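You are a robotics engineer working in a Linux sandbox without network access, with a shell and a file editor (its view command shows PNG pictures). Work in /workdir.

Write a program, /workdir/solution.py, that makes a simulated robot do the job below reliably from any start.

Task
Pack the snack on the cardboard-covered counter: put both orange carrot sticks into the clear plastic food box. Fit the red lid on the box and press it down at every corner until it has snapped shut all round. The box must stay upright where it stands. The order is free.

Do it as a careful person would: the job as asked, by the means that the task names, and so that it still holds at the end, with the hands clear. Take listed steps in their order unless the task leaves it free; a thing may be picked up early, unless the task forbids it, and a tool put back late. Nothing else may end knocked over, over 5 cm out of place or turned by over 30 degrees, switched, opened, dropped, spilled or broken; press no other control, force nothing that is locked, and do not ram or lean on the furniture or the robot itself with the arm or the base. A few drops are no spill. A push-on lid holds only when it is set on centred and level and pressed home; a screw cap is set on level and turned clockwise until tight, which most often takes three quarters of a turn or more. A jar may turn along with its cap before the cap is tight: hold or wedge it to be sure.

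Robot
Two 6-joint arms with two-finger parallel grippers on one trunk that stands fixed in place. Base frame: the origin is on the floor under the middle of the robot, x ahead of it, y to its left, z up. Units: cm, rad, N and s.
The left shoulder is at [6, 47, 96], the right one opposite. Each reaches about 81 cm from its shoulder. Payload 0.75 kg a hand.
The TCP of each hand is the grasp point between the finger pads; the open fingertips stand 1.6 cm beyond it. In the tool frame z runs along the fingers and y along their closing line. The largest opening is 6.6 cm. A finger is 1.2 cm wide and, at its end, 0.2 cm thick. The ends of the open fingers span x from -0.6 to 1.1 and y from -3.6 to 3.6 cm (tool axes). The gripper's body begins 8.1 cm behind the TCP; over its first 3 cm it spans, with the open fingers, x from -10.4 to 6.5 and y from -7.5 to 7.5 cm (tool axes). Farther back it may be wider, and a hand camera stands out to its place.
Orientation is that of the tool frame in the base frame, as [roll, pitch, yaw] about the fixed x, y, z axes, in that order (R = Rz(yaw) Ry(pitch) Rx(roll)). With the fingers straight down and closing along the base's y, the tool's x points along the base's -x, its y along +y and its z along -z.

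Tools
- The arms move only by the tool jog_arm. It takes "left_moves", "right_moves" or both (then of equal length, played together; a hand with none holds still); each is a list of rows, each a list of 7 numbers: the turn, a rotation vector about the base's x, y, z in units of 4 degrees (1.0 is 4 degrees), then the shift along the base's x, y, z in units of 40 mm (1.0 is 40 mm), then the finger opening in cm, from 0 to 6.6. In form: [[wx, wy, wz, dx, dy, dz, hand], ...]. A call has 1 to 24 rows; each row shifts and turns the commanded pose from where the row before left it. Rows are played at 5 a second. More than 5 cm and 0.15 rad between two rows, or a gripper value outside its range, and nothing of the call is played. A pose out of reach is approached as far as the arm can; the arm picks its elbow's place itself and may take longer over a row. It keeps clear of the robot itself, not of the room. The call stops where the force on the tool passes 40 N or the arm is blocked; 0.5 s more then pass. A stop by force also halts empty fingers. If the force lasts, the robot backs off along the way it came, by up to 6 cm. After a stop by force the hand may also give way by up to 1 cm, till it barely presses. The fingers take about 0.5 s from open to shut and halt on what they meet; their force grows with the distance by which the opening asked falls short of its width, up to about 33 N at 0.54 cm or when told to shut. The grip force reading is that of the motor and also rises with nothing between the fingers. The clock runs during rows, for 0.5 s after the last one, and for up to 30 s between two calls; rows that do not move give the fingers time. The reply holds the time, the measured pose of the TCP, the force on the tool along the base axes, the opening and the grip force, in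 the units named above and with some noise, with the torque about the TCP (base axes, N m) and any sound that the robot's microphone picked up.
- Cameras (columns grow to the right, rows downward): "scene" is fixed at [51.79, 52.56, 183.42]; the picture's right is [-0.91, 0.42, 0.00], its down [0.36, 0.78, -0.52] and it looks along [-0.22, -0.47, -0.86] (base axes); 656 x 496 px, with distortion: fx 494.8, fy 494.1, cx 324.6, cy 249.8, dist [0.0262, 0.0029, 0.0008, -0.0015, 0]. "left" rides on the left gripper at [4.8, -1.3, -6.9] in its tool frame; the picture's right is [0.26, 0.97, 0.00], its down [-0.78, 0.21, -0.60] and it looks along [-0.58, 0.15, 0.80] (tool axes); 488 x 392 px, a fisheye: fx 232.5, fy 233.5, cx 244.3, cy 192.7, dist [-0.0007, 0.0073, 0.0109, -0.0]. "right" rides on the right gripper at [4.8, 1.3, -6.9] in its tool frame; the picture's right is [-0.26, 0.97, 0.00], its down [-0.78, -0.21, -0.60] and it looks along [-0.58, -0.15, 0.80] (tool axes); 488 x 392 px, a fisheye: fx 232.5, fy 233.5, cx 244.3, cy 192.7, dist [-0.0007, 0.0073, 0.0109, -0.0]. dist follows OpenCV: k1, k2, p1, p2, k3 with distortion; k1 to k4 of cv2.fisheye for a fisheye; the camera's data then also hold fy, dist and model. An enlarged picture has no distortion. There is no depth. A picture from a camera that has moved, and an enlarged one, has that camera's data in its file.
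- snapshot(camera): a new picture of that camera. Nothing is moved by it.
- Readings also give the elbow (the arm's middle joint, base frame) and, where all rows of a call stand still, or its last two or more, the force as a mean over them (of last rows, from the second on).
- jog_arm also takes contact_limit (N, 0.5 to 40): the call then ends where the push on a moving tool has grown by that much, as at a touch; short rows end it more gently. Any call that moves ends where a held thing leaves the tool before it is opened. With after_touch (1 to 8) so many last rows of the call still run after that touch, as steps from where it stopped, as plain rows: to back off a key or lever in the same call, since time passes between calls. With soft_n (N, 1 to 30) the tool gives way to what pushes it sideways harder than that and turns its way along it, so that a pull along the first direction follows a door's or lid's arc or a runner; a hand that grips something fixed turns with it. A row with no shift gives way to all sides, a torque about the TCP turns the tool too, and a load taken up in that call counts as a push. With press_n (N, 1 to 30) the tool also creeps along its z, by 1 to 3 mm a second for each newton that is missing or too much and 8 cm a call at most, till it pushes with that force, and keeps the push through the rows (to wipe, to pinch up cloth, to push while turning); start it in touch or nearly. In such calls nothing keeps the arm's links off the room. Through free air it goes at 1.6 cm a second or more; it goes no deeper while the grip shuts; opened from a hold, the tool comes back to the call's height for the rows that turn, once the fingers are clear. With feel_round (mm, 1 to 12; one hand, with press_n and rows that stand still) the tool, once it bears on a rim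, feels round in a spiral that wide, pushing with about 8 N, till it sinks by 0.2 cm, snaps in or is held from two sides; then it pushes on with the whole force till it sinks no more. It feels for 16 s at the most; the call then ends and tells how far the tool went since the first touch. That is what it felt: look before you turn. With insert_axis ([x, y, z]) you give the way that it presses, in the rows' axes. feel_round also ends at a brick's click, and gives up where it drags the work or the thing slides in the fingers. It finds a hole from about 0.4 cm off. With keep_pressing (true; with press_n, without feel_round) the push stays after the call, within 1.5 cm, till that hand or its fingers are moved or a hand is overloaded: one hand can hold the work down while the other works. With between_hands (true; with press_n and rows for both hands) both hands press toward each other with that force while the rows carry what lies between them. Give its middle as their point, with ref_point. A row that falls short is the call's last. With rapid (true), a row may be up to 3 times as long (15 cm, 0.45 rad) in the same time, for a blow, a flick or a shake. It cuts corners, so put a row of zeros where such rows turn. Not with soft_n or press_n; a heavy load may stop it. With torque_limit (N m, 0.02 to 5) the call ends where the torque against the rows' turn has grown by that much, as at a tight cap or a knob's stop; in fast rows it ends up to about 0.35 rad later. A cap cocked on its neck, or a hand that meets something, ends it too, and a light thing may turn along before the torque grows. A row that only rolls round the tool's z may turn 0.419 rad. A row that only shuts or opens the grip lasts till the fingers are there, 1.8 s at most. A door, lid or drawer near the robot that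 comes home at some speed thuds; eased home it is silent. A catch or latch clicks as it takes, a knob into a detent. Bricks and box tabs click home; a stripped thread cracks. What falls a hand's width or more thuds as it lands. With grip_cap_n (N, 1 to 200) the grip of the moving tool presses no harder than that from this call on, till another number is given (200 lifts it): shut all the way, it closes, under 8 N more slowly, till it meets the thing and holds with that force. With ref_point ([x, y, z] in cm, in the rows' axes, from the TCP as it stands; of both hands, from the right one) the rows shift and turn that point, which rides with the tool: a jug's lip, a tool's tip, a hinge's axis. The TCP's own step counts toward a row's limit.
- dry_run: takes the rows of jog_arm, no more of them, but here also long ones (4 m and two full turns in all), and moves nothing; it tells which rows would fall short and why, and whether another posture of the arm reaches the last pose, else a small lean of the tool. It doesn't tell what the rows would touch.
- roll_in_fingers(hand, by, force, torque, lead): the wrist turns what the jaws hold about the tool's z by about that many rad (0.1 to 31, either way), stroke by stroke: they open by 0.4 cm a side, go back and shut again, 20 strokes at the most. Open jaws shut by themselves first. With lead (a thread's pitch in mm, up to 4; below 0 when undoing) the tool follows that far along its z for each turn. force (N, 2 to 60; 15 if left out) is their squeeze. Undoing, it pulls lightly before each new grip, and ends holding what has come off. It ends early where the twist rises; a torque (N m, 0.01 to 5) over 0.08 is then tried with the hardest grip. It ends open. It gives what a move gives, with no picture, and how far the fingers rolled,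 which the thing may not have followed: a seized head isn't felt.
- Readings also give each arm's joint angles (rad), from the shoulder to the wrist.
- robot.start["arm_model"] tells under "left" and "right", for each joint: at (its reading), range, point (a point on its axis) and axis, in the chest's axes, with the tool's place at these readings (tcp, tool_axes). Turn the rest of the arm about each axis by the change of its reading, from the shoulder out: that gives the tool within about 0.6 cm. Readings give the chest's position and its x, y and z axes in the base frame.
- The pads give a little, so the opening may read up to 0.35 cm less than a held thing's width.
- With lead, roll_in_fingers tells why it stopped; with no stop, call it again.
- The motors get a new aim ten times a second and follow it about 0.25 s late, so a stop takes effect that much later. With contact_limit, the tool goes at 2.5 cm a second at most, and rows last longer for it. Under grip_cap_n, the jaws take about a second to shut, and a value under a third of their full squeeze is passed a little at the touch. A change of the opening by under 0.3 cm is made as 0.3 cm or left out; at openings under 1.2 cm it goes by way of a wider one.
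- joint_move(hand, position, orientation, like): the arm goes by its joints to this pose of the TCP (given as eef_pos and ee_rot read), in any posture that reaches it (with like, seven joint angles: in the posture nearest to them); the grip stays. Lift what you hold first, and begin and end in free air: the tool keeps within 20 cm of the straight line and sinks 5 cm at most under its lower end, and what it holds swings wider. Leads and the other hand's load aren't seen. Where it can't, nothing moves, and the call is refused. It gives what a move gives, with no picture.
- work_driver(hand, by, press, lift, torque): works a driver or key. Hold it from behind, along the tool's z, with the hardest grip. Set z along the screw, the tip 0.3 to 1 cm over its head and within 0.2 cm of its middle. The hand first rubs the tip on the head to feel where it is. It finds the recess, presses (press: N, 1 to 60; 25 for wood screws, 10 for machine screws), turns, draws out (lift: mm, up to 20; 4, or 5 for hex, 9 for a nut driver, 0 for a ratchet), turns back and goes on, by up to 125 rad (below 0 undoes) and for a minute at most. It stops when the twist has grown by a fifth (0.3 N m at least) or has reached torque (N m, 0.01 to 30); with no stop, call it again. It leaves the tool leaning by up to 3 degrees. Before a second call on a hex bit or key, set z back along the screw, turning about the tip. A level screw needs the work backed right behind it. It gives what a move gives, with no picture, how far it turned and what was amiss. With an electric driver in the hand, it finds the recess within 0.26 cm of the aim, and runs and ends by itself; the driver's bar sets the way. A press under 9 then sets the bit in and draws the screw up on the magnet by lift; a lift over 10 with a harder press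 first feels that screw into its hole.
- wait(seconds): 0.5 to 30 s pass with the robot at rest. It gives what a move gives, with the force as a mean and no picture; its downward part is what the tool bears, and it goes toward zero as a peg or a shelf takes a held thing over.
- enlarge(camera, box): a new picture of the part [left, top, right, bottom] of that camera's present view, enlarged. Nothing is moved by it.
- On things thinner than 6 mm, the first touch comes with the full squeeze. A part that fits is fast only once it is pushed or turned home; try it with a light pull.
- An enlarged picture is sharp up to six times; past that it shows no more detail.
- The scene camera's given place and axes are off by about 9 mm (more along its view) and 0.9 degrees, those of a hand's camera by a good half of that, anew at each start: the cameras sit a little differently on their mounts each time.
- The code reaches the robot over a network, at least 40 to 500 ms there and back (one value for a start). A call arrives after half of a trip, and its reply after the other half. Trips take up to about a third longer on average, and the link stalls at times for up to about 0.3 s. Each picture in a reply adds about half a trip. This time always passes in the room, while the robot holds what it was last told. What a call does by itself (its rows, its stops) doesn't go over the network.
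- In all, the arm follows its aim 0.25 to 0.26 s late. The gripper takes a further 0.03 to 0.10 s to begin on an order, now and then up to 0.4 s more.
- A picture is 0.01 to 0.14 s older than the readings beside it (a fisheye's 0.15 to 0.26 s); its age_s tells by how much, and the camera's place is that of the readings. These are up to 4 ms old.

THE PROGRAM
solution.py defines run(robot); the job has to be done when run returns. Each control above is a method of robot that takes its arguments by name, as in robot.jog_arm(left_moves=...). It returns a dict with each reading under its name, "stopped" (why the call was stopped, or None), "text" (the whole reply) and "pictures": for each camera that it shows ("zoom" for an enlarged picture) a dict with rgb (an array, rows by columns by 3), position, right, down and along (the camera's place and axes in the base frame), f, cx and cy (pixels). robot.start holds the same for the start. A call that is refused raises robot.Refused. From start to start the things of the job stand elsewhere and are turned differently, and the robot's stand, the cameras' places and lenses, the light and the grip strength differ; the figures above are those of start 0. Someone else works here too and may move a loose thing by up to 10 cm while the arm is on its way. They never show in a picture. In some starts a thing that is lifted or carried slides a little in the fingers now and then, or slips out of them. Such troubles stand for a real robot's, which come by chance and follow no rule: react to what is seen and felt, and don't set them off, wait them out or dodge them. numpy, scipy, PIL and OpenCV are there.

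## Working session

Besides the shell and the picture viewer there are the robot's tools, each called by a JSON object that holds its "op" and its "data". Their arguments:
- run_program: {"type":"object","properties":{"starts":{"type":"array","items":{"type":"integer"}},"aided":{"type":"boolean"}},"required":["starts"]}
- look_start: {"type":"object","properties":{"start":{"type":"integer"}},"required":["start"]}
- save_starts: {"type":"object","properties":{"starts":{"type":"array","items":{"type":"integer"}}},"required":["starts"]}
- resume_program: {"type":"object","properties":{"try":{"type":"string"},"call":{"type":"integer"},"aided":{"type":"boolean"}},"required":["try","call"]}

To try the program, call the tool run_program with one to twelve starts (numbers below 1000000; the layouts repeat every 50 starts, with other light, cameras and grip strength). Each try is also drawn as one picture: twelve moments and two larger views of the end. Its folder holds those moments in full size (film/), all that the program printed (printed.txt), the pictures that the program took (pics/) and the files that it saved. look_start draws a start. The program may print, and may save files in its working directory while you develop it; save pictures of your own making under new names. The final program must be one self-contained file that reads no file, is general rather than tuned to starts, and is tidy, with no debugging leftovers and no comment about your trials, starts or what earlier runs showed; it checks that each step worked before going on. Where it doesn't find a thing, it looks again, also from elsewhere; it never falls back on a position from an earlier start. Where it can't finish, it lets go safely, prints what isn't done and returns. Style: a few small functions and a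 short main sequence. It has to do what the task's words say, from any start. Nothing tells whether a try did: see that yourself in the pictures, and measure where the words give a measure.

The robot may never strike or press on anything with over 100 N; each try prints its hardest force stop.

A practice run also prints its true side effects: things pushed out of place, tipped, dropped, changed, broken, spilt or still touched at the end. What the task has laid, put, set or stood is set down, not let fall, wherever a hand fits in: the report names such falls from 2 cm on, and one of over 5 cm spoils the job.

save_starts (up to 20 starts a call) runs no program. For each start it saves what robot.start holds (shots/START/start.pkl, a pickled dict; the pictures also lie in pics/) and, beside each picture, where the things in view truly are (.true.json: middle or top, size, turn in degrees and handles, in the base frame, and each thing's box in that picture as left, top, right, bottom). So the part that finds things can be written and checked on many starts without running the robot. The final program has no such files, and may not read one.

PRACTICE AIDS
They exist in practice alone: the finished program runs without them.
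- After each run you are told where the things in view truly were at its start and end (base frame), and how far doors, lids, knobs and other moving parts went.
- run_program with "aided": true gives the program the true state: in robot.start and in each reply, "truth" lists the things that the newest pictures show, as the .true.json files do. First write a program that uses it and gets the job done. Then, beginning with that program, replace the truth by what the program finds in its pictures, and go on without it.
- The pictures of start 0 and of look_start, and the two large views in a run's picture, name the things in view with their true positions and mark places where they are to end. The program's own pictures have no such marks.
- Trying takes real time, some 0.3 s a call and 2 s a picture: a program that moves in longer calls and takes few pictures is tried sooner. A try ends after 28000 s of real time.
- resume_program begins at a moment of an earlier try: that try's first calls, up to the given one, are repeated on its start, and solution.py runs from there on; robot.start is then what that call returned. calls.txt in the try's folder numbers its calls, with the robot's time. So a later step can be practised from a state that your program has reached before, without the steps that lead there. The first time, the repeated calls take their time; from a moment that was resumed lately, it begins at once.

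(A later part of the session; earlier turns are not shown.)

```bash
cd /workdir; cat src/a_vision.py
```

```text
"""Pack two carrot sticks into the clear box, set the red lid on it and press it shut.

Poses are 4x4 matrices in the base frame (cm). A thing's frame lies in the middle of its
top, x along its length. Things are found by templates and measured by fitting outlines.
"""
from collections import namedtuple
from itertools import product

import cv2
import numpy as np
from numpy.linalg import inv, norm
from scipy.optimize import least_squares
from scipy.spatial.transform import Rotation

COUNTER = 91.5  # height of the counter
RIM = COUNTER + 6.1  # top of the box
SEATED = 0.8  # top of the lid above the rim when it sits on the box
TIP = 1.57  # fingertips beyond the TCP
OPEN = 6.6
CELL = 0.2  # grid of the plan views


class Trouble(Exception):
    """A step that did not work."""


# ---------------------------------------------------------------- geometry

def pose(position=(0, 0, 0), rotation=np.eye(3)):
    T = np.eye(4)
    T[:3, :3], T[:3, 3] = rotation, position
    return T


def shift(x=0, y=0, z=0):
    return pose((x, y, z))


def turn(axes, degrees):
    return pose(rotation=Rotation.from_euler(axes, degrees, degrees=True).as_matrix())


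def twist(v):
    return pose(v[:3], cv2.Rodrigues(np.array(v[3:], float))[0])


def apply(T, points):
    return points @ T[:3, :3].T + T[:3, 3]


def difference(A, B):
    """Shift and rotation vector that lead from pose A to pose B, in base axes."""
    return np.r_[B[:3, 3] - A[:3, 3], cv2.Rodrigues(B[:3, :3] @ A[:3, :3].T)[0].ravel()]


def moved(T, v):
    """Pose T shifted and turned about its own origin by v, given in base axes."""
    return pose(T[:3, 3] + v[:3], twist(v)[:3, :3] @ T[:3, :3])


def raised(T, height):
    return shift(z=height) @ T


def apart(A, B):
    """Distance between two poses, seen from above."""
    return norm(A[:2, 3] - B[:2, 3])


def heading(T):
    return np.degrees(np.arctan2(T[1, 0], T[0, 0]))


def slope(T):
    return np.degrees(np.arccos(min(1, T[2, 2])))


def level(T):
    return shift(*T[:3, 3]) @ turn('z', heading(T))


def outside(points, half_length, half_width, radius):
    """Signed distance from a rounded rectangle, seen from above."""
    q = np.abs(points[..., :2]) - [half_length - radius, half_width - radius]
    return norm(np.maximum(q, 0), axis=-1) + np.minimum(q.max(-1), 0) - radius


def ring(half_length, half_width, radius, z):
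    a = np.linspace(0, np.pi / 2, 6)
    corner = np.c_[half_length + radius * (np.cos(a) - 1), half_width + radius * (np.sin(a) - 1), 0 * a + z]
    return np.vstack([corner * [x, y, 1] for x in (1, -1) for y in (1, -1)])


def block(xs, ys, zs):
    return np.array(list(product(xs, ys, zs)), float)


# parts: convex point sets; colour: the picture channel that is high inside; tops: heights to try
Shape = namedtuple('Shape', 'name parts colour contrast size tops')
FLAP = block((8.3, 8.52), (-2.48, 2.48), (-0.66, -2.75))
FINGER = np.vstack([block((0, 0.98), (3.28, 3.33), [TIP]), block((-0.6, 1.68), (3.28, 4.4), [-1.5])])
CAP = np.vstack([ring(8.5 - d, 4.89 - d, 2.98 - d, z) for d, z in ((0.52, 0), (0.21, -0.11), (0, -0.35), (0, -1.8))])
FLANGE = np.vstack([ring(8.1, 4.47, 2.5, 0), ring(8.1, 4.47, 2.5, -0.35)])
TUB = np.vstack([ring(7.72, 4.09, 2.12, -0.35), ring(7.19, 3.56, 2.12, -5.65), ring(6.89, 3.26, 1.82, -6.1)])
STICK = np.vstack([ring(5 - d, 0.585 - d, 0.3 - d, -0.55 + z * s)
                   for d, z in ((0.29, 0.54), (0.09, 0.45), (0, 0.24)) for s in (1, -1)])
LID = Shape('lid', [CAP, FLAP, FLAP * [-1, 1, 1]], 'red', 0.6, (8.5, 4.89, 2.98), [COUNTER + 2.7, RIM + SEATED])
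BOX = Shape('box', [FLANGE, TUB], 'pale', 0.03, (8.1, 4.47, 2.5), RIM + np.array([0, 1, -1, 2, -2]))
CARROT = Shape('carrot stick', [STICK], 'orange', 0.3, (5, 0.7, 0.2), [COUNTER + 1.1])
FINGERS = Shape('fingers', [FINGER, FINGER * [1, -1, 1]], 'dark', 0.3, None, None)


# ---------------------------------------------------------------- pictures

class View:
    """A picture with its camera's pose and the colour channels that tell things apart."""

    def __init__(self, picture, correction=np.eye(4)):
        self.picture, self.correction = picture, correction
        axes = np.c_[picture['right'], picture['down'], picture['along']]
        self.pose = correction @ pose(picture['position'], Rotation.from_matrix(axes).as_matrix())
        self.rgb = cv2.GaussianBlur(picture['rgb'].astype(np.float32), (0, 0), 0.8)
        r, g, b = self.rgb.transpose(2, 0, 1) + 8
        self.colour = dict(pale=b / r, dark=1 - np.tanh((r / 110) ** 2),
                           red=np.tanh((np.minimum(r - 3 * g + 2 * b, 2 * (r - g)) - 8) / r / 0.3),
                           orange=np.clip(np.minimum(0.56 * r - b, 2 * (g - b) - 0.15 * r) / r / 0.2, 0, 1))
        opaque = (self.colour['red'] > 0.3) | (self.colour['orange'] > 0.3) | (r < 60)
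        self.colour['pale'][cv2.dilate(np.uint8(opaque), np.ones((5, 5))) > 0] = np.nan

    def pixels(self, points):
        x, y, z = apply(inv(self.pose), points).T
        p, k = self.picture, self.picture.get('dist', np.zeros(5))
        if p.get('model') == 'fisheye':
            t = np.arctan2(np.hypot(x, y), z)
            m = t * np.polyval([*k[3::-1], 1], t * t) / (np.hypot(x, y) + 1e-9)
        else:
            z = np.maximum(z, 1e-3)
            m = np.polyval([k[1], k[0], 1], (x * x + y * y) / (z * z)) / z
        return np.c_[p['cx'] + p['f'] * x * m, p['cy'] + p.get('fy', p['f']) * y * m]

    def scale(self, point):
        """Pixels per cm at that point."""
        return self.picture['f'] / norm(point - self.pose[:3, 3])

    def plan(self, colour, centre, half):
        """A channel laid onto the level plane through centre, and the places of its cells."""
        xs, ys = (c + np.arange(-h, h, CELL) for c, h in zip(centre, half))
        grid = np.stack(np.broadcast_arrays(xs[None], ys[:, None], centre[2]), -1)
        image = cv2.GaussianBlur(self.colour[colour], (0, 0), 0.4 * CELL * self.scale(centre))
        return sample(image, self.pixels(grid.reshape(-1, 3)).reshape(len(ys), -1, 2)), grid


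def sample(image, pixels):
    u, v = np.moveaxis(pixels, -1, 0).astype(np.float32)
    return cv2.remap(image, u, v, cv2.INTER_LINEAR, borderValue=(np.nan,) * 3)


def directions(image, floor):
    """Directions of an image's slopes, with and without sign; slopes under floor fade out."""
    dy, dx = np.nan_to_num(np.gradient(image))
    dx, dy = (dx, dy) / np.sqrt(dx * dx + dy * dy + floor * floor)
    return [dx, dy, dx * dx - dy * dy, 2 * dx * dy]


def search(view, shape, centre, half):
    """The best (pose, score) matches of a level shape's border, with its top within half of centre."""
    below, band = {'pale': (0.15, 0.25), 'red': (0.8, 1.5), 'orange': (0.5, 0.7)}[shape.colour]
    n, headings = 52, np.arange(0, 180, 4)
    image, grid = view.plan(shape.colour, np.subtract(centre, [0, 0, below]), np.add(half, n * CELL))
    layers = directions(image, 0.004) if shape is BOX else [np.nan_to_num(image)]
    cells = CELL * block(range(-n, n + 1), range(-n, n + 1), [0])[:, [1, 0, 2]]
    scores = []
    for angle in headings:
        d = outside(apply(turn('z', -angle), cells), *shape.size).reshape(2 * n + 1, -1)
        inner, outer = (d < 0) & (d > -band), (d > 0) & (d < band)
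        if shape is BOX:
            kernels = [k * (inner | outer) / (inner | outer).sum() / 2 for k in directions(-d, 1e-6)]
        else:
            kernels = [inner / inner.sum() - outer / outer.sum()]
        scores.append(sum(cv2.filter2D(a, -1, k) for a, k in zip(layers, kernels))[n:-n, n:-n])
    scores, grid, found = np.array(scores), grid[n:-n, n:-n], []
    for _ in range(4 if shape is CARROT else 2):
        k, j, i = np.unravel_index(scores.argmax(), scores.shape)
        T = shift(*grid[j, i, :2], centre[2]) @ turn('z', headings[k])
        found.append((T, scores[k, j, i]))
        scores[:, outside(apply(inv(T), grid), *((5.5, 1.1, 1) if shape is CARROT else (0.8, 0.8, 0.8))) < 0] = -1
    return found


def outline(shape, T, whole_flange=False):
    """Points and directions on the silhouette, in the shape's frame; T is its pose in the camera."""
    def flat(points):
        p = apply(T, points)
        return np.float32(1000 * p[:, :2] / np.maximum(p[:, 2:], 0.5))

    hulls = [part[cv2.convexHull(flat(part), returnPoints=False)[:, 0]] for part in shape.parts]
    points, ways = [], []
    for i, hull in enumerate(hulls):
        sides = np.roll(hull, -1, 0) - hull
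        ends = np.r_[0, np.cumsum(norm(sides, axis=1))]
        along = np.arange(0, ends[-1], 0.25)
        k = np.searchsorted(ends, along, 'right') - 1
        d = sides[k] / np.diff(ends)[k, None]
        p = hull[k] + d * (along - ends[k])[:, None]
        covers = [flat(h) for h in hulls[:i] + ([] if whole_flange else hulls[i + 1:])]
        seen = [all(cv2.pointPolygonTest(c, uv, False) < 0 for c in covers) for uv in flat(p).tolist()]
        points.append(p[seen])
        ways.append(d[seen])
    return np.vstack(points), np.vstack(ways)


def edges(view, shape, T, reach):
    """For each outline point: the picture's edge within reach (cm), its normal, its weight, and if it is in view."""
    points, ways = outline(shape, inv(view.pose) @ T, shape is BOX and reach < 0.25)
    at = view.pixels(apply(T, points))
    tangent = view.pixels(apply(T, points + 0.01 * ways)) - at
    tangent /= norm(tangent, axis=1, keepdims=True) + 1e-12
    normal = tangent[:, ::-1] * [1, -1]
    scale = view.scale(T[:3, 3])
    span = int(max(2, reach * scale))
    offsets = np.arange(-span - 3, span + 4)

    def across(image):
        return np.mean([sample(image, (at + a * tangent)[:, None] + offsets[:, None] * normal[:, None])
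                        for a in (-1.5, 0, 1.5)], 0)

    colour = across(view.colour[shape.colour])
    drop = np.nan_to_num(colour[:, 1:-5] - colour[:, 5:-1]) / shape.contrast
    if shape is BOX:
        steep = np.nan_to_num(colour[:, 1:-3] - colour[:, 3:-1])
    else:
        rgb = across(view.rgb)
        steep = np.nan_to_num(norm(rgb[:, 1:-3] - rgb[:, 3:-1], axis=2))
        drop = np.minimum(drop, 1.3) * np.clip(1 - 1.5 * np.nan_to_num(colour[:, 6:]), 0, 1)
    a, b, c = steep[:, :-2], steep[:, 1:-1], steep[:, 2:]
    weight = np.minimum(drop, 1) * ((drop > 0.25) & (b >= a) & (b > c) & (b > 0))
    merit = weight * np.abs(b) ** 0.15 * np.exp(-0.5 * (offsets[3:-3] / span) ** 2)
    best = np.arange(len(at)), merit.argmax(1)
    offset = (offsets[3:-3] + 0.5 * (a - c) / np.minimum(a - 2 * b + c, -1e-9))[best] * (weight[best] > 0)
    return points, at + normal * offset[:, None], normal / scale, weight[best], ~np.isnan(colour).any(1)


def fit(views, shape, guess, reach, doubt=(3, 3, 3, 10, 10, 10)):
    """The pose whose outline matches the pictures, and the share of the outline that does.

    reach: how far off the guess's outline may be (cm); doubt: its spread (cm, degrees).
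    """
    def misfit(T):
        return np.concatenate([((view.pixels(apply(T, points)) - at) * normal).sum(1)
                               for view, (points, at, normal, *_) in zip(views, found)])

    T, stiffness = guess, 1 / np.r_[doubt[:3], np.radians(doubt[3:])] ** 2
    for span in np.geomspace(reach, 0.12, 9)[np.r_[0, 0, 0:9]]:
        found = [edges(view, shape, T, span) for view in views]
        weight = np.concatenate([f[3] for f in found])
        for tolerance in np.maximum(0.05, span * 0.7 ** np.arange(1, 5)):
            r = misfit(T)
            J = np.array([misfit(T @ twist(d)) - r for d in 1e-4 * np.eye(6)]) / 1e-4
            W = J * weight / (1 + (r / tolerance) ** 2) / 0.1 ** 2
            pull = W @ r + stiffness * difference(np.eye(4), inv(guess) @ T)
            T = T @ twist(-np.linalg.solve(W @ J.T + np.diag(stiffness), pull))
    in_view = np.concatenate([f[4] for f in found])
    return T, np.mean((np.abs(misfit(T)) < 0.1) & (weight > 0)) / max(in_view.mean(), 0.4)


def sightings(view, shape, middle, half):
    """The likely (pose, merit) of a shape within half of middle, the best first."""
    found, distinct = [], []
    for top in shape.tops:
        for guess, score in search(view, shape, np.r_[middle, top], half):
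            if score > 0.2:
                T, quality = fit([view], shape, guess, 1.2, (2, 2, 2, 6, 6, 6))
                found.append((quality * score, T, quality))
    for merit, T, quality in sorted(found, key=lambda entry: -entry[0]):
        if all(apart(T, other) > 3 for other, _ in distinct):
            distinct.append((T, merit))
            if half[0] < 20: print('    sight', shape.name, T[:3, 3].round(1), 'q %.2f s %.2f' % (quality, merit / (quality + 1e-9)))
    return distinct
```

```bash
cd /workdir; cat src/b_arm.py
```

```text
# ---------------------------------------------------------------- arms

DOWN = turn('y', 180)
JOINTS = [0, 1, 3, 4, 5, 6]  # the reading of the third joint is a placeholder
LEVER = np.array([1, 1, 1, 8, 8, 8])  # weighs turns against shifts
BODY = np.vstack([block((-3.5, 3.5), np.linspace(-7.5, 7.5, 9), [-8.1]),  # of the gripper, with its cameras
                  block((4, 6.3), (-2.3, 2.3), (-6.3, -8.2)), block((-10.4, -6.5), (-2.5, 2.5), [-8.1])])
HAND = np.vstack([BODY, *(block((-0.38 * s, 1 + 0.26 * s), (-1.2 - 0.32 * s, 1.2 + 0.32 * s), [TIP - s])
                          for s in np.linspace(0, 6.5, 14))])


class Arm:
    """One arm: its kinematics, its moves and the camera on its hand."""

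    def __init__(self, robot, side):
        self.robot, self.side = robot, side
        model, chest = robot.start['arm_model'][side], [0, 0, robot.start['chest position'][2]]
        self.zero, self.limits, axes, points = (np.array(model[k])[JOINTS] for k in ('at', 'range', 'axis', 'point'))
        self.axes, self.points = axes / norm(axes, axis=1, keepdims=True), points + chest
        self.home = pose(np.add(model['tcp'], chest), Rotation.from_matrix(np.transpose(model['tool_axes'])).as_matrix())
        self.limits[[2, 4], 0] = 0.6, 0.05  # keeps elbow and wrist bent
        self.shoulder = self.points[1]
        self.slack = np.array([0.002, 0.012, 0.006, 0.003, 0.003, 0.003])  # by how much each joint trails
        self.way = np.zeros(6)  # in which direction each joint last moved
        self.skew = np.eye(3)  # turns the hand as read into the hand as its camera finds it
        self.grip, self.snapped = OPEN, False
        self.hull, self.source = HAND, None  # the hand with what it holds, and the tool's pose to put that back
        self.read(robot.start)
        self.mount, self.mount_quality = np.eye(4), 0
        self.calibrate(robot.start['pictures'][side])

    def read(self, reply):
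        position, angles = reply[self.side + '_eef_pos'], reply[self.side + '_ee_rot']
        self.reading = pose(position, Rotation.from_euler('xyz', angles).as_matrix())
        self.joints = np.array(reply[self.side + '_joint angles'])[JOINTS]
        self.opening = reply[self.side + '_opening']
        self.snapped |= 'heard: snap' in reply['text']
        return reply

    def skewed(self, T):
        return pose(T[:3, 3], self.skew @ T[:3, :3])

    @property
    def pose(self):
        return self.skewed(self.reading)

    def forward(self, joints):
        """The tool's pose and its Jacobian."""
        T, axes, points = np.eye(4), [], []
        for axis, point, angle in zip(self.axes, self.points, joints - self.zero):
            axes.append(T[:3, :3] @ axis)
            points.append(apply(T, point))
            R = cv2.Rodrigues(axis * angle)[0]
            T = T @ pose(point - R @ point, R)
        T = T @ self.home
        return T, np.c_[np.cross(axes, T[:3, 3] - points), axes].T

    def solve(self, goal, joints, margin):
        """The joint angles next to the given ones that come nearest to goal, and the miss."""
        goal = pose(goal[:3, 3], self.skew.T @ goal[:3, :3])
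        low, high = (self.limits + [margin, -margin]).T
        for _ in range(40):
            T, J = self.forward(joints)
            error, J = difference(T, goal) * LEVER, J * LEVER[:, None]
            for _ in range(2):  # the second time without the joints that run into a limit
                step = np.linalg.solve(J.T @ J + 0.1 * np.eye(6), J.T @ error)
                J = J * ~((joints <= low) & (step < 0) | (joints >= high) & (step > 0))
            joints = np.clip(joints + step / max(1, 4 * np.abs(step).max()), low, high)
            if norm(step) < 1e-4:
                break
        return joints, norm(error)

    def posture(self, goal, margin=0.15):
        """The usual joint angles for goal, and the miss."""
        found = []
        for roll in (0, 2, -2):
            found.append(self.solve(goal, np.array([self.zero[0], 0, 1.3, 0, 1.3, roll]), margin))
            if found[-1][1] < 0.1:
                break
        return min(found, key=lambda entry: entry[1])

    def trace(self, joints, poses, stride, margin=0.05):
        """Joint angles and miss at each point of the straight ways from pose to pose."""
        path = [self.solve(poses[0], joints, -0.5)]
        for start, goal in zip(poses, poses[1:]):
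            route = difference(start, goal)
            count = int(max(norm(route[:3]), 25 * norm(route[3:])) / stride) + 1
            for k in range(1, count + 1):
                path.append(self.solve(moved(start, route * k / count), path[-1][0], margin))
        return zip(*path)

    def follows(self, poses):
        """Whether the tool can go straight from pose to pose."""
        joints, miss = self.posture(poses[0])
        return miss < 0.1 and max(list(self.trace(joints, poses, 4, 0.15))[1]) < 0.3

    def distance(self, T):
        return norm(T[:2, 3] - self.shoulder[:2])

    def stretch(self, goal):
        """Distance from the shoulder to the wrist at that pose."""
        return norm((goal @ shift(z=-20))[:3, 3] - self.shoulder)

    def play(self, steps, **options):
        """Play steps (shift, turn) of the commanded pose, split to fit the limits of a row."""
        rows = []
        for step in steps:
            count = int(max(norm(step[:3]) / 4.8, norm(step[3:]) / 0.145)) + 1
            rows += [[*np.degrees(step[3:]) / 4 / count, *step[:3] / 4 / count, self.grip]] * count
        for i in range(0, len(rows), 24):
            moves = {self.side + '_moves': np.array(rows[i:i + 24]).tolist()}
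            stopped = self.read(self.robot.jog_arm(**moves, **options))['stopped']
            if stopped:
                self.way = np.zeros(6)
                raise Trouble(f'the {self.side} arm was stopped: {stopped}')

    def go(self, *goals, stride=3.0):
        """Move straight through goals, leading each joint by its slack; how far each falls short."""
        path, _ = self.trace(self.joints, [self.pose, *goals], stride)
        aims = [path[0] + self.way * self.slack]
        for here, there in zip(path, path[1:]):
            self.way = np.where(np.abs(there - here) > 4e-4, np.sign(there - here), self.way)
            aims += [q + self.way * self.slack for q in ([here, there] if len(aims) == 1 else [there])]
        aims = [self.forward(q)[0] for q in aims]
        self.play([difference(a, b) for a, b in zip(aims, aims[1:])])
        return (path[-1] - self.solve(self.pose, self.joints, -0.5)[0]) * self.way

    def settle(self, goal, within=0.1, stride=1.2, corrections=3):
        """Go to goal and correct until the readings show it, learning the joints' slack."""
        self.go(goal, stride=stride)
        for _ in range(corrections):
            if norm(difference(self.pose, goal) * [1, 1, 1, 10, 10, 10]) < within:
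                break
            self.slack = np.clip(self.slack + 0.4 * self.go(goal), 0.001, 0.024)

    def lifted(self, T):
        """The tool's pose, raised if need be until the hand and what it holds are above the things."""
        return raised(T, max(0, RIM + 3.5 - apply(T, self.hull)[:, 2].min()))

    def travel(self, goal, grip=None):
        """Rise above the things, cross over (by the joints if a straight way fails) and come down on goal."""
        if self.lifted(self.pose)[2, 3] > self.pose[2, 3] + 0.5:
            self.go(self.lifted(self.pose))
        self.grip = self.grip if grip is None else grip
        route, last = [self.lifted(goal)], self.posture(self.lifted(goal), 0.05)[0]
        path, misses = self.trace(self.joints, [self.pose, *route], 4)
        if max(misses) > 1.5 or np.abs(path[-1] - last).max() > 0.3:
            steps = np.linspace(path[0], last, int(np.abs(last - path[0]).max() / 0.11) + 2)
            route = [self.lifted(self.skewed(self.forward(q)[0])) for q in steps[1:]]
        self.go(*route, goal, stride=4)

    def fingers(self, opening):
        self.grip = opening
        self.play([np.zeros(6)] * 3)

    def park(self):
        rest = shift(20, self.shoulder[1], 114) @ turn('y', -15) @ DOWN
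        if apart(self.pose, rest) > 4:
            self.travel(rest, OPEN)

    def leaning(self, target, lean, bearing=None):
        """The tool at target, pointing down and away from the shoulder (or along bearing)."""
        x, y, _ = target - self.shoulder
        bearing = np.degrees(np.arctan2(y, x)) if bearing is None else bearing
        return shift(*target) @ turn('ZY', (bearing, -lean)) @ DOWN

    def tipped(self, T, offset):
        """T, tipped outward about its origin until the arm is long enough for T @ offset."""
        axis = np.cross(T[:3, 3] - self.shoulder, [0, 0, 1])
        poses = [moved(T, np.r_[0, 0, 0, angle * axis / norm(axis)]) for angle in np.arange(0, 1.2, 0.04)]
        return next((T for T in poses if self.stretch(T @ offset) < 57.8), poses[-1])

    def face(self, T, distance, grip=None):
        """Go to where the camera sees T's origin past the fingers, with the tool turned much like T."""
        side = np.sign(self.shoulder[1])
        back = pose(-np.array([4.8, -1.3 * side, -6.9]) - distance * np.array([-0.36, 0.1 * side, 0.93]))
        self.travel(self.tipped(T, back) @ back, grip)

    def calibrate(self, picture):
        """Find how the camera sits on the hand from the open fingers in its picture."""
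        tool, quality = fit([View(picture)], FINGERS, self.reading, 1.2, (0.5, 0.5, 0.7, 0.4, 0.4, 0.4))
        if quality >= self.mount_quality:
            self.mount, self.mount_quality = inv(tool) @ self.reading, quality

    def look(self):
        self.read(self.robot.wait(seconds=0.5))
        picture = self.robot.snapshot(camera=self.side)['pictures'][self.side]
        if self.mount_quality < 0.55 and self.opening > OPEN - 0.1:
            self.calibrate(picture)
        return View(picture, self.pose @ self.mount @ inv(self.reading))

    def locate(self, shape, guess, wanted=lambda T: True):
        """Find a thing around guess. Box and lid stand level on the counter, so they show how the hand is skewed."""
        for T, merit in sightings(self.look(), shape, guess[:2, 3], (13, 13)):
            if merit > 0.36 and wanted(T):
                break
        else:
            raise Trouble(f'the {self.side} camera does not find the {shape.name}')
        T = T if T[:2, 0] @ guess[:2, 0] > 0 else T @ turn('z', 180)
        if shape is CARROT:
            return level(T)
        in_hand, skew = inv(self.pose) @ T, level(T)[:3, :3] @ T[:3, :3].T @ self.skew
        if slope(skew) < 9 and (shape is BOX or T[2, 3] < RIM - 1.5):
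            self.skew = skew
        return self.pose @ in_hand

    def examine(self, shape, guess, wanted=lambda T: True):
        """Look at a thing from close by, and again if it was not in the middle of the picture."""
        for _ in range(3):
            self.face(self.leaning(guess[:3, 3], -10), 25, OPEN)
            before, guess = guess, self.locate(shape, guess, wanted)
            if apart(before, guess) < 5:
                break
        return guess

    def close_in(self, shape, T, tools, doubt=(1, 1, 1, 3, 3, 3)):
        """Go through tool poses given in a thing's frame, measuring the thing anew at each but the last."""
        reach = 1.5 * doubt[0]
        for tool in tools[:-1]:
            self.settle(T @ tool, within=0.3, stride=2)
            T, quality = fit([self.look()], shape, T, reach, doubt)
            print('  close', shape.name, six(T), '%.2f' % quality, tshort(shape.name))
            if quality < 0.3:
                raise Trouble(f'the {shape.name} is no longer where it was')
            reach, doubt = 0.6, (0.4, 0.4, 0.4, 1.5, 1.5, 1.5)
        self.settle(T @ tools[-1])
        return T

    def measure_held(self, shape, hold):
        """The held thing's pose in the tool's frame; it must still lie much as it was gripped."""
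        T, quality = fit([self.look()], shape, self.pose @ inv(hold), 2, (1, 1, 0.5, 8, 8, 8))
        held = inv(self.pose) @ T
        slip = difference(np.eye(4), hold @ held)
        print('  held', shape.name, six(hold @ held), '%.2f' % quality, self.opening, tshort(shape.name))
        if self.opening < 0.6 or quality < 0.25 or norm(slip[:3]) > 2 or norm(slip[4:] if shape is CARROT else slip[3:]) > 0.3:
            raise Trouble(f'the {shape.name} is not held properly')
        return held

    def take(self, shape, T, hold, opening, gaps):
        """Grip a thing and lift it; its pose in the tool's frame."""
        self.travel(T @ hold @ shift(z=-gaps[0]), opening)
        self.close_in(shape, T, [hold @ shift(z=-gap) for gap in gaps])
        self.hull, self.source = np.vstack([HAND, apply(inv(hold), np.vstack(shape.parts))]), self.pose
        self.fingers(0)
        print('  gripped', self.opening, tshort(shape.name))
        self.go(raised(self.pose, 4), stride=1.5)
        return self.measure_held(shape, hold)

    def let_go(self, opening):
        self.hull, self.source = HAND, None
        self.fingers(opening)

    def release(self, opening):
        """Open the fingers and draw them back without lifting what lies between them."""
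        self.let_go(opening)
        self.go(raised(self.pose @ shift(z=-2), -0.4), self.pose @ shift(z=-5), stride=1)

    def put_back(self):
        """Set down what the hand holds where it came from."""
        if apart(self.pose, self.source) > 1.5:
            self.travel(raised(self.source, 2))
        self.settle(raised(self.source, 2))
        self.go(raised(self.source, 0.3), stride=0.7)
        self.release(3.6)

    def watch(self, box):
        """Aim the camera at the box from the side; a function that takes enlarged pictures in the box's frame."""
        self.face(self.leaning(box[:3, 3], 27, -85 * np.sign(self.shoulder[1])), 31, OPEN)
        box = self.locate(BOX, box)
        view = self.look()
        corners = view.pixels(apply(box, block((-10.5, 10.5), (-6.5, 6.5), (-6, 6))))
        frame = np.clip([corners.min(0), corners.max(0)], 0, view.rgb.shape[1::-1]).astype(int).ravel().tolist()

        def zoom(origin):
            picture = self.robot.enlarge(camera=self.side, box=frame)['pictures']['zoom']
            return View(picture, inv(origin) @ view.correction)

        box = fit([zoom(np.eye(4))], BOX, box, 0.6)[0]
        return lambda: zoom(box)
```

```bash
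cd /workdir; cat src/c_task.py; cat src/z_spy.py
```

```text
# ---------------------------------------------------------------- plans

FLOOR = -5.95  # inside bottom of the box, from its rim


def room_around(box, points):
    """How far points keep from the box."""
    p = apply(inv(box), points)
    return np.maximum(outside(p, *BOX.size), p[:, 2])


def room_within(p):
    """How far points in the box's frame that reach into it keep from its walls."""
    wall = outside(p, 7.55, 3.95, 2) - 0.09 * np.minimum(p[:, 2], 0)
    return np.maximum(-wall, p[:, 2] + 0.5 * np.maximum(wall - 1.5, 0))


def plan_stick(arm, stick, box, goal, filled, fixed_hold=None):
    """The tool in the stick's frame and the stick in the frame of a box at goal, so as to lay it as low as can be."""
    def poses(x, ends):
        along, roll, pitch, u, v, height, *angles = x
        hold = (shift(along, 0, 0.02 * abs(roll) + 0.008 * abs(pitch) - 0.85) @ turn('XYZ', (roll, pitch, ends[0]))
                @ DOWN @ shift(-0.5, 0, -TIP))
        laid = shift(u, v, FLOOR + 0.55 + height) @ turn('ZYX', np.add(angles, [ends[1], 0, 0])) @ shift(z=0.55)
        return hold if fixed_hold is None else fixed_hold, laid

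    def misfit(x, ends):
        hold, laid = poses(x, ends)
        pick, place = stick @ hold, goal @ laid @ hold
        body = apply(pick, BODY)
        taking = np.r_[57.6 - arm.stretch(pick), 4 - abs(x[0]), 2.8 - abs(x[2]) / 10, room_around(box, apply(pick, HAND)) - 1,
                       body[:, 2] - COUNTER - np.clip(body[:, 0] - stick[0, 3] + 6, 2, 6)]
        laying = np.r_[57.9 - arm.stretch(place), 59.6 - arm.stretch(raised(place, 6 - x[5])), 3.5 - x[5],
                       room_within(apply(laid @ hold, HAND)) - 0.7, room_within(apply(laid, STICK[::5])) - 0.6,
                       apply(laid @ hold, HAND)[:, 2] - FLOOR - 1.1 * filled, apply(laid, STICK[::5])[:, 2] - FLOOR + 0.1]
        return np.r_[x / scales, 10 * np.minimum(np.r_[taking * (fixed_hold is None), laying], 0)]

    scales, plans = np.array([4, 5, 30, 2, 2, 0.4, 15, 25, 25]), []
    for ends in product((0, 180) if fixed_hold is None else [0], (0, 180)):
        result = least_squares(misfit, 0.1 * scales, method='lm', x_scale=scales, max_nfev=600, args=[ends])
        hold, laid = poses(result.x, ends)
        joints, misses = zip(arm.posture(stick @ hold), arm.posture(goal @ laid @ hold))
        if max(misses) < 0.6 and result.fun[len(scales):].min() > -8:
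            plans.append((result.cost + 10 * sum(misses) + 0.2 * sum(q[5] ** 2 for q in joints), hold, laid))
            print('  stick plan %.1f' % plans[-1][0], result.x, result.fun[9:].min() / 10)
    if not plans:
        raise Trouble(f'the {arm.side} arm finds no way to lay the carrot stick in the box')
    return min(plans, key=lambda plan: plan[0])[1:]


def lid_hold(swing, along, flip):
    """The tool in the lid's frame, pinching its -y side between the rim's top and the skirt's lower edge."""
    return (shift(along, -3.7, 0) @ turn('x', 53) @ DOWN @ shift(0, -0.95, 0.55 - 0.5 * abs(np.sin(np.radians(swing))))
            @ turn('YZ', (swing, flip)) @ shift(-0.5, 0, -TIP))


def hooking(arm, box):
    """The lid's way onto the box, in the box's frame: tilted, it is hooked over one end, then over the far side."""
    end = np.sign(apply(inv(box), arm.shoulder)[0])
    stages = [(0.6, 0.8, 4.6, 10, 5), (0.6, 0.8, 3, 10, 5), (-0.1, 0.8, 3, 10, 5), (-0.5, 0.8, 2, 10, 0),
              (-0.45, -0.05, 2.15, 13, 0)]
    return [shift(end * x, y, z) @ turn('xy', (-tilt, end * dip)) for x, y, z, tilt, dip in stages]


def plan_lid(arm, lid, goal, box):
    """The plainest way to move the lid to goal: both poses, turned end for end as needed, and the hold."""
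    ways = product((0, 10, -10, 20, -20, 28, -28), (0, 2, -2, 3.5, -3.5), (180, 0), (0, 180), (0, 180))
    for swing, along, flip, *ends in sorted(ways, key=lambda way: abs(way[0]) / 5 + abs(way[1]) + (way[2] == 0)):
        hold, start, end = lid_hold(swing, along, flip), lid @ turn('z', ends[0]), goal @ turn('z', ends[1])
        over = end @ hooking(arm, end)[0] @ hold
        tools = [start @ hold @ shift(z=-5), start @ hold, raised(start @ hold, 9), raised(over, 3), over, end @ hold]
        if (max(map(arm.stretch, tools)) < 58.2 and all(room_around(box, apply(T, BODY)).min() > 2 for T in tools)
                and arm.follows(tools)):
            print('  lid plan', swing, along, flip, ends)
            return start, end, hold
    raise Trouble(f'the {arm.side} arm finds no way to hold the lid')


# ---------------------------------------------------------------- steps

def sticks_in(view, box):
    """The orange area in the box, counted in carrot sticks."""
    orange, cells = view.plan('orange', raised(box, FLOOR + 0.6)[:3, 3], (9, 9))
    return np.sum((orange > 0.5) & (outside(apply(inv(box), cells), *BOX.size) < 0)) * CELL ** 2 / 14


def lay_stick(arm, stick, box, filled):
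    """Pick up a carrot stick and lay it on the bottom of the box."""
    hold, laid = plan_stick(arm, stick, box, box, filled)
    hold = inv(arm.take(CARROT, stick, hold, 2.8, (8, 2.5, 0)))
    aim = pose(box[:3, 3], (box @ laid @ hold)[:3, :3])
    arm.face(min((aim @ shift(-2, aside) for aside in (10, -10)), key=arm.distance), 24)
    box = arm.locate(BOX, box)
    hold, laid = plan_stick(arm, stick, box, box, filled, inv(arm.measure_held(CARROT, hold)))
    arm.travel(box @ raised(laid @ hold, 9))
    arm.close_in(BOX, box, [raised(laid @ hold, height) for height in (9, 0)], (0.5, 0.5, 0.5, 0.5, 0.5, 0.7))
    print('  laid', arm.opening, tshort('carrot stick'), tshort('food box'))
    if arm.opening < 0.6:
        raise Trouble('the carrot stick has slipped out of the fingers')
    arm.let_go(2.1)
    print('  opened', tshort('carrot stick'), tshort('food box'))
    arm.go(raised(arm.pose, 8), stride=1.5)


def pass_stick(arm, stick, box):
    """Set a carrot stick down beside the box, where the other arm reaches it; its new pose."""
    x, y, _ = arm.shoulder - box[:3, 3]
    spot = shift(*box[:2, 3], stick[2, 3] + 4.85) @ turn('z', np.degrees(np.arctan2(y, x)) + 90) @ shift(y=-13.5)
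    hold, laid = plan_stick(arm, stick, box, spot, False)
    arm.source = spot @ laid @ inv(arm.take(CARROT, stick, hold, 2.8, (8, 2.5, 0)))
    arm.put_back()
    return level(spot @ laid)


def see_lid(view, guess, reach):
    lid, quality = fit([view], LID, guess, reach, reach * np.array([1, 1, 1, 3, 3, 3]))
    print('  see', six(lid), '%.2f' % quality, true_on(), SPY.n)
    if quality < 0.4:
        raise Trouble('the lid is not seen above the box')
    return lid


def hook_lid(arm, zoom, box, held):
    """Steer the held lid onto the box by the other hand's pictures; its pose in the box's frame."""
    way = hooking(arm, box)
    arm.travel(box @ raised(way[0], 1.4) @ inv(held))
    view = zoom()
    lid = see_lid(view, inv(box) @ arm.pose @ held, 2.5)
    seen, quality = fit([view], BOX, np.eye(4), 0.6, (0.3, 0.3, 0.02, 0.1, 0.1, 1))
    print('  box', six(seen), '%.2f' % quality)
    if quality < 0.33 or apart(seen, np.eye(4)) > 0.3:
        raise Trouble('the box is no longer where it was')
    for goal, within in zip(way, (0.4, 0.22, np.inf, np.inf, np.inf)):
        print('  goal', six(goal))
        for _ in range(6):
            before = arm.pose @ held
            arm.settle(before @ inv(lid) @ goal @ inv(held), 0.08, 0.7, corrections=3 if within < 1 else 1)
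            lid = see_lid(zoom(), lid @ inv(before) @ arm.pose @ held, 0.8)
            if norm(difference(lid, goal) * [1, 1, 0.4, 4, 4, 6]) < within:
                break
        if norm(difference(lid, goal) * [0.5, 0.5, 1, 8, 15, 10]) > 0.9:
            raise Trouble('the lid has caught on the box')
    return lid


def press(arm, lid, x, y, force):
    """Press straight down on a point of the lid with the shut fingertips."""
    tip = shift(-1, 0, -TIP)
    tool = arm.tipped(arm.leaning(apply(lid, np.array([x, y, 0])), 15), tip) @ tip
    arm.travel(raised(tool, 5), 0)
    lid = arm.close_in(LID, lid, [raised(inv(lid) @ tool, height) for height in (5, 0.6)])
    arm.play([np.zeros(6)] * 12, press_n=force, insert_axis=[0, 0, -1])
    print('  pressed', x, y, six(inv(lid) @ arm.pose @ shift(1, 0, TIP)), SPY.last[arm.side + '_force'], tshort('lid'), tshort('food box'))
    arm.go(raised(arm.pose, 5), stride=1.5)
    return lid


class Job:
    """The steps of the job, and what is known so far."""

    def __init__(self, robot):
        self.robot, self.arms = robot, [Arm(robot, 'left'), Arm(robot, 'right')]
        self.box = self.witness = None  # the box, and the arm that last measured it
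        self.lid = self.lid_spot = None  # the lid once it is on the box, and where it lay before
        self.stick = None  # the carrot stick whose turn it is
        self.packed = 0

    def call(self, T, *goals):
        """The arm that best reaches T, and the goals too if it can; the other one makes way."""
        arm, other = sorted(self.arms, key=lambda arm: max([arm.distance(T) + 4, *map(arm.distance, goals)]))
        other.park()
        return arm

    def overviews(self):
        """Pictures of the work area: from the fixed camera, then from both hands."""
        for arm in self.arms:
            arm.park()
        yield View(self.robot.snapshot(camera='scene')['pictures']['scene'])
        for y in (12, -12, 35, -35):
            arm = self.call(shift(y=y))
            arm.face(arm.leaning(np.array([42, y, COUNTER]), 0), 36, OPEN)
            yield arm.look()

    def guesses(self, shape):
        known = self.box if shape is BOX else self.stick if shape is CARROT else None
        if known is not None:
            yield known
        for view in self.overviews():
            yield from [level(T) for T, merit in sightings(view, shape, (42, 4), (22, 46)) if merit > 0.1][:4]

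    def find(self, shape, wanted=lambda T: True):
        """Look for a thing and measure it from close by; the arm that did, and the thing's pose."""
        for guess in filter(wanted, self.guesses(shape)):
            try:
                arm = self.call(guess, self.box) if shape is CARROT else self.call(guess)
                print('find', shape.name, six(guess), arm.side, SPY.n, SPY.t)
                if shape is not BOX and arm is not self.witness and not self.on_box(guess):
                    self.box, self.witness = arm.examine(BOX, self.box), arm
                T = arm.examine(shape, guess, wanted)
                print('  found', six(T), tshort(shape.name), 'skew', six(pose(rotation=arm.skew))[3:])
                return arm, T
            except Trouble as trouble:
                print('!', trouble)
        raise Trouble(f'no {shape.name} is found')

    def on_box(self, T):
        return outside(apply(inv(self.box), T[:3, 3]), *BOX.size) < 0

    def pack_stick(self):
        """Put one carrot stick into the box; True once both are seen in it."""
        self.witness, self.box = self.find(BOX)
        seen = sticks_in(self.witness.look(), self.box)
        print('! sticks seen %.2f' % seen, self.packed, SPY.t)
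        if seen > (0.8 if self.packed >= 2 else 1.7):
            return True
        arm, self.stick = self.find(CARROT, lambda T: not self.on_box(T))
        if arm.distance(self.box) > 66.5:
            self.stick = pass_stick(arm, self.stick, self.box)
        else:
            lay_stick(arm, self.stick, self.box, seen > 0.3 or self.packed > 0)
            self.stick, self.packed = None, self.packed + 1
        return False

    def seat_lid(self):
        """Set the lid on the box; a lid that lies on it askew is first taken off again."""
        arm, lid = self.find(LID)
        if self.on_box(lid) and self.lid_spot is not None:
            lid, spot, hold = plan_lid(arm, lid, self.lid_spot, self.box)
            held = arm.take(LID, lid, hold, 3.2, (6, 2.5, 1, 0))
            arm.source = spot @ inv(held)
            raise Trouble('the lid did not sit right')
        self.lid_spot = level(lid)
        lid, box, hold = plan_lid(arm, lid, self.box, self.box)
        zoom = self.arms[arm is self.arms[0]].watch(box)
        hook_lid(arm, zoom, box, arm.take(LID, lid, hold, 3.2, (6, 2.5, 1, 0)))
        arm.release(4.3)
        lid = see_lid(zoom(), shift(z=SEATED + 0.3), 1.2)
        if lid[2, 3] > SEATED + 0.45 or slope(lid) > 3.5:
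            raise Trouble('the lid does not sit level on the box')
        self.lid = raised(box, SEATED)

    def shut_lid(self):
        """Press the lid until it snaps, then at every corner."""
        arm = self.call(self.lid)
        lid = arm.examine(LID, self.lid)
        for force in (12, 18, 25):
            if not arm.snapped:
                lid = press(arm, lid, 0, 0, force)
        if not arm.snapped:
            self.lid = None
            raise Trouble('the lid does not snap')
        for x, y in ((1, 1), (-1, -1), (1, -1), (-1, 1)):
            lid = press(arm, lid, 5.6 * x, 2.2 * y, 12)

    def close_box(self):
        if self.lid is None:
            self.seat_lid()
        self.shut_lid()
        return True

    def clear(self):
        """Set down what is held and take the hands away."""
        self.witness = None
        for arm in self.arms * 2:
            try:
                if arm.source is not None and arm.opening > 0.6:
                    arm.put_back()
                elif arm.lifted(arm.pose)[2, 3] > arm.pose[2, 3] + 1:
                    arm.go(arm.pose @ shift(z=-4), stride=1.5)
                arm.hull, arm.source = HAND, None
                arm.park()
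            except (Trouble, self.robot.Refused) as trouble:
                print('!', trouble)

    def persist(self, step, tries=8):
        """Repeat a step until it tells that it is done."""
        for _ in range(tries):
            try:
                if step():
                    return True
            except (Trouble, self.robot.Refused) as trouble:
                print('!', trouble, SPY.n, SPY.t)
                self.clear()
        return False


def run(robot):
    job = Job(robot)
    if not job.persist(job.pack_stick, 8):
        print('! Not done: the carrot sticks are not both in the box, and the lid is not on.')
    elif not job.persist(job.close_box, 3):
        print('! Not done: the carrot sticks are in the box, but the lid is not shut.')
    job.clear()
    print('! end', SPY.n, SPY.t)


# ---- development harness
import pickle, sys, re, traceback, time
np.set_printoptions(precision=2, suppress=True, linewidth=220)
LOG = []
def six(T): return np.r_[T[:3, 3], Rotation.from_matrix(T[:3, :3]).as_euler('xyz', degrees=True)]
class Spy:
    def __init__(s, robot): s.robot = robot; s.start = robot.start; s.Refused = robot.Refused; s.last = robot.start; s.n = 0; s.t = 0; s.seen = {}; LOG.append(('call', 'start', {}, robot.start)); global SPY; SPY = s
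    def __getattr__(s, name):
        def call(**k):
            r = getattr(s.robot, name)(**k); s.n += 1; s.last = r; s.t = r.get('t', s.t); LOG.append(('call', name, k, r))
            extra = [l for l in r['text'].split('\n') if l and not re.match(r'(t:|left|right|chest|stops so|picture|truth)', l)]
            if extra and name not in ('snapshot', 'enlarge'): print('   >>', s.n, r['t'], extra)
            return r
        return call
def truth(name):
    return [x for x in SPY.last.get('truth', []) if x['name'] == name]
def tpose(t, shape): return shift(*t['centre'][:2], t['centre'][2] + t['size'][2] / 2) @ turn('z', t['yaw'])
def tshort(name): return [(*t['centre'], t['yaw'], t['tilt']) for t in truth({'box': 'food box'}.get(name, name))]
def true_on():
    b, l = truth('food box'), truth('lid')
    if not b or not l: return ''
    p = apply(inv(shift(*b[0]['centre'][:2], RIM) @ turn('z', b[0]['yaw'])), np.add(l[0]['centre'], [0, 0, .9]))
    return 'true %s %g tilt %g' % (p, (l[0]['yaw'] - b[0]['yaw'] + 90) % 180 - 90, l[0]['tilt'])
_fit = fit
def fit(views, shape, guess, reach, doubt=(3, 3, 3, 10, 10, 10)):
    T, q = _fit(views, shape, guess, reach, doubt)
    LOG.append(('fit', shape.colour, dict(pictures=[v.picture for v in views], poses=[v.pose.copy() for v in views], guess=guess, reach=reach, doubt=doubt, n=SPY.n, truth=SPY.last.get('truth')), (T, q)))
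    return T, q
_run = run
def run(robot):
    out = sys.stdout; sys.stdout = open('out.txt', 'w')
    try: _run(Spy(robot))
    except Exception: traceback.print_exc(file=sys.stdout); print('CRASH', file=out)
    finally:
        pickle.dump(LOG, open('log.pkl', 'wb')); sys.stdout.close(); sys.stdout = out
        print(''.join(l for l in open('out.txt') if l.startswith('!')), end='')
```

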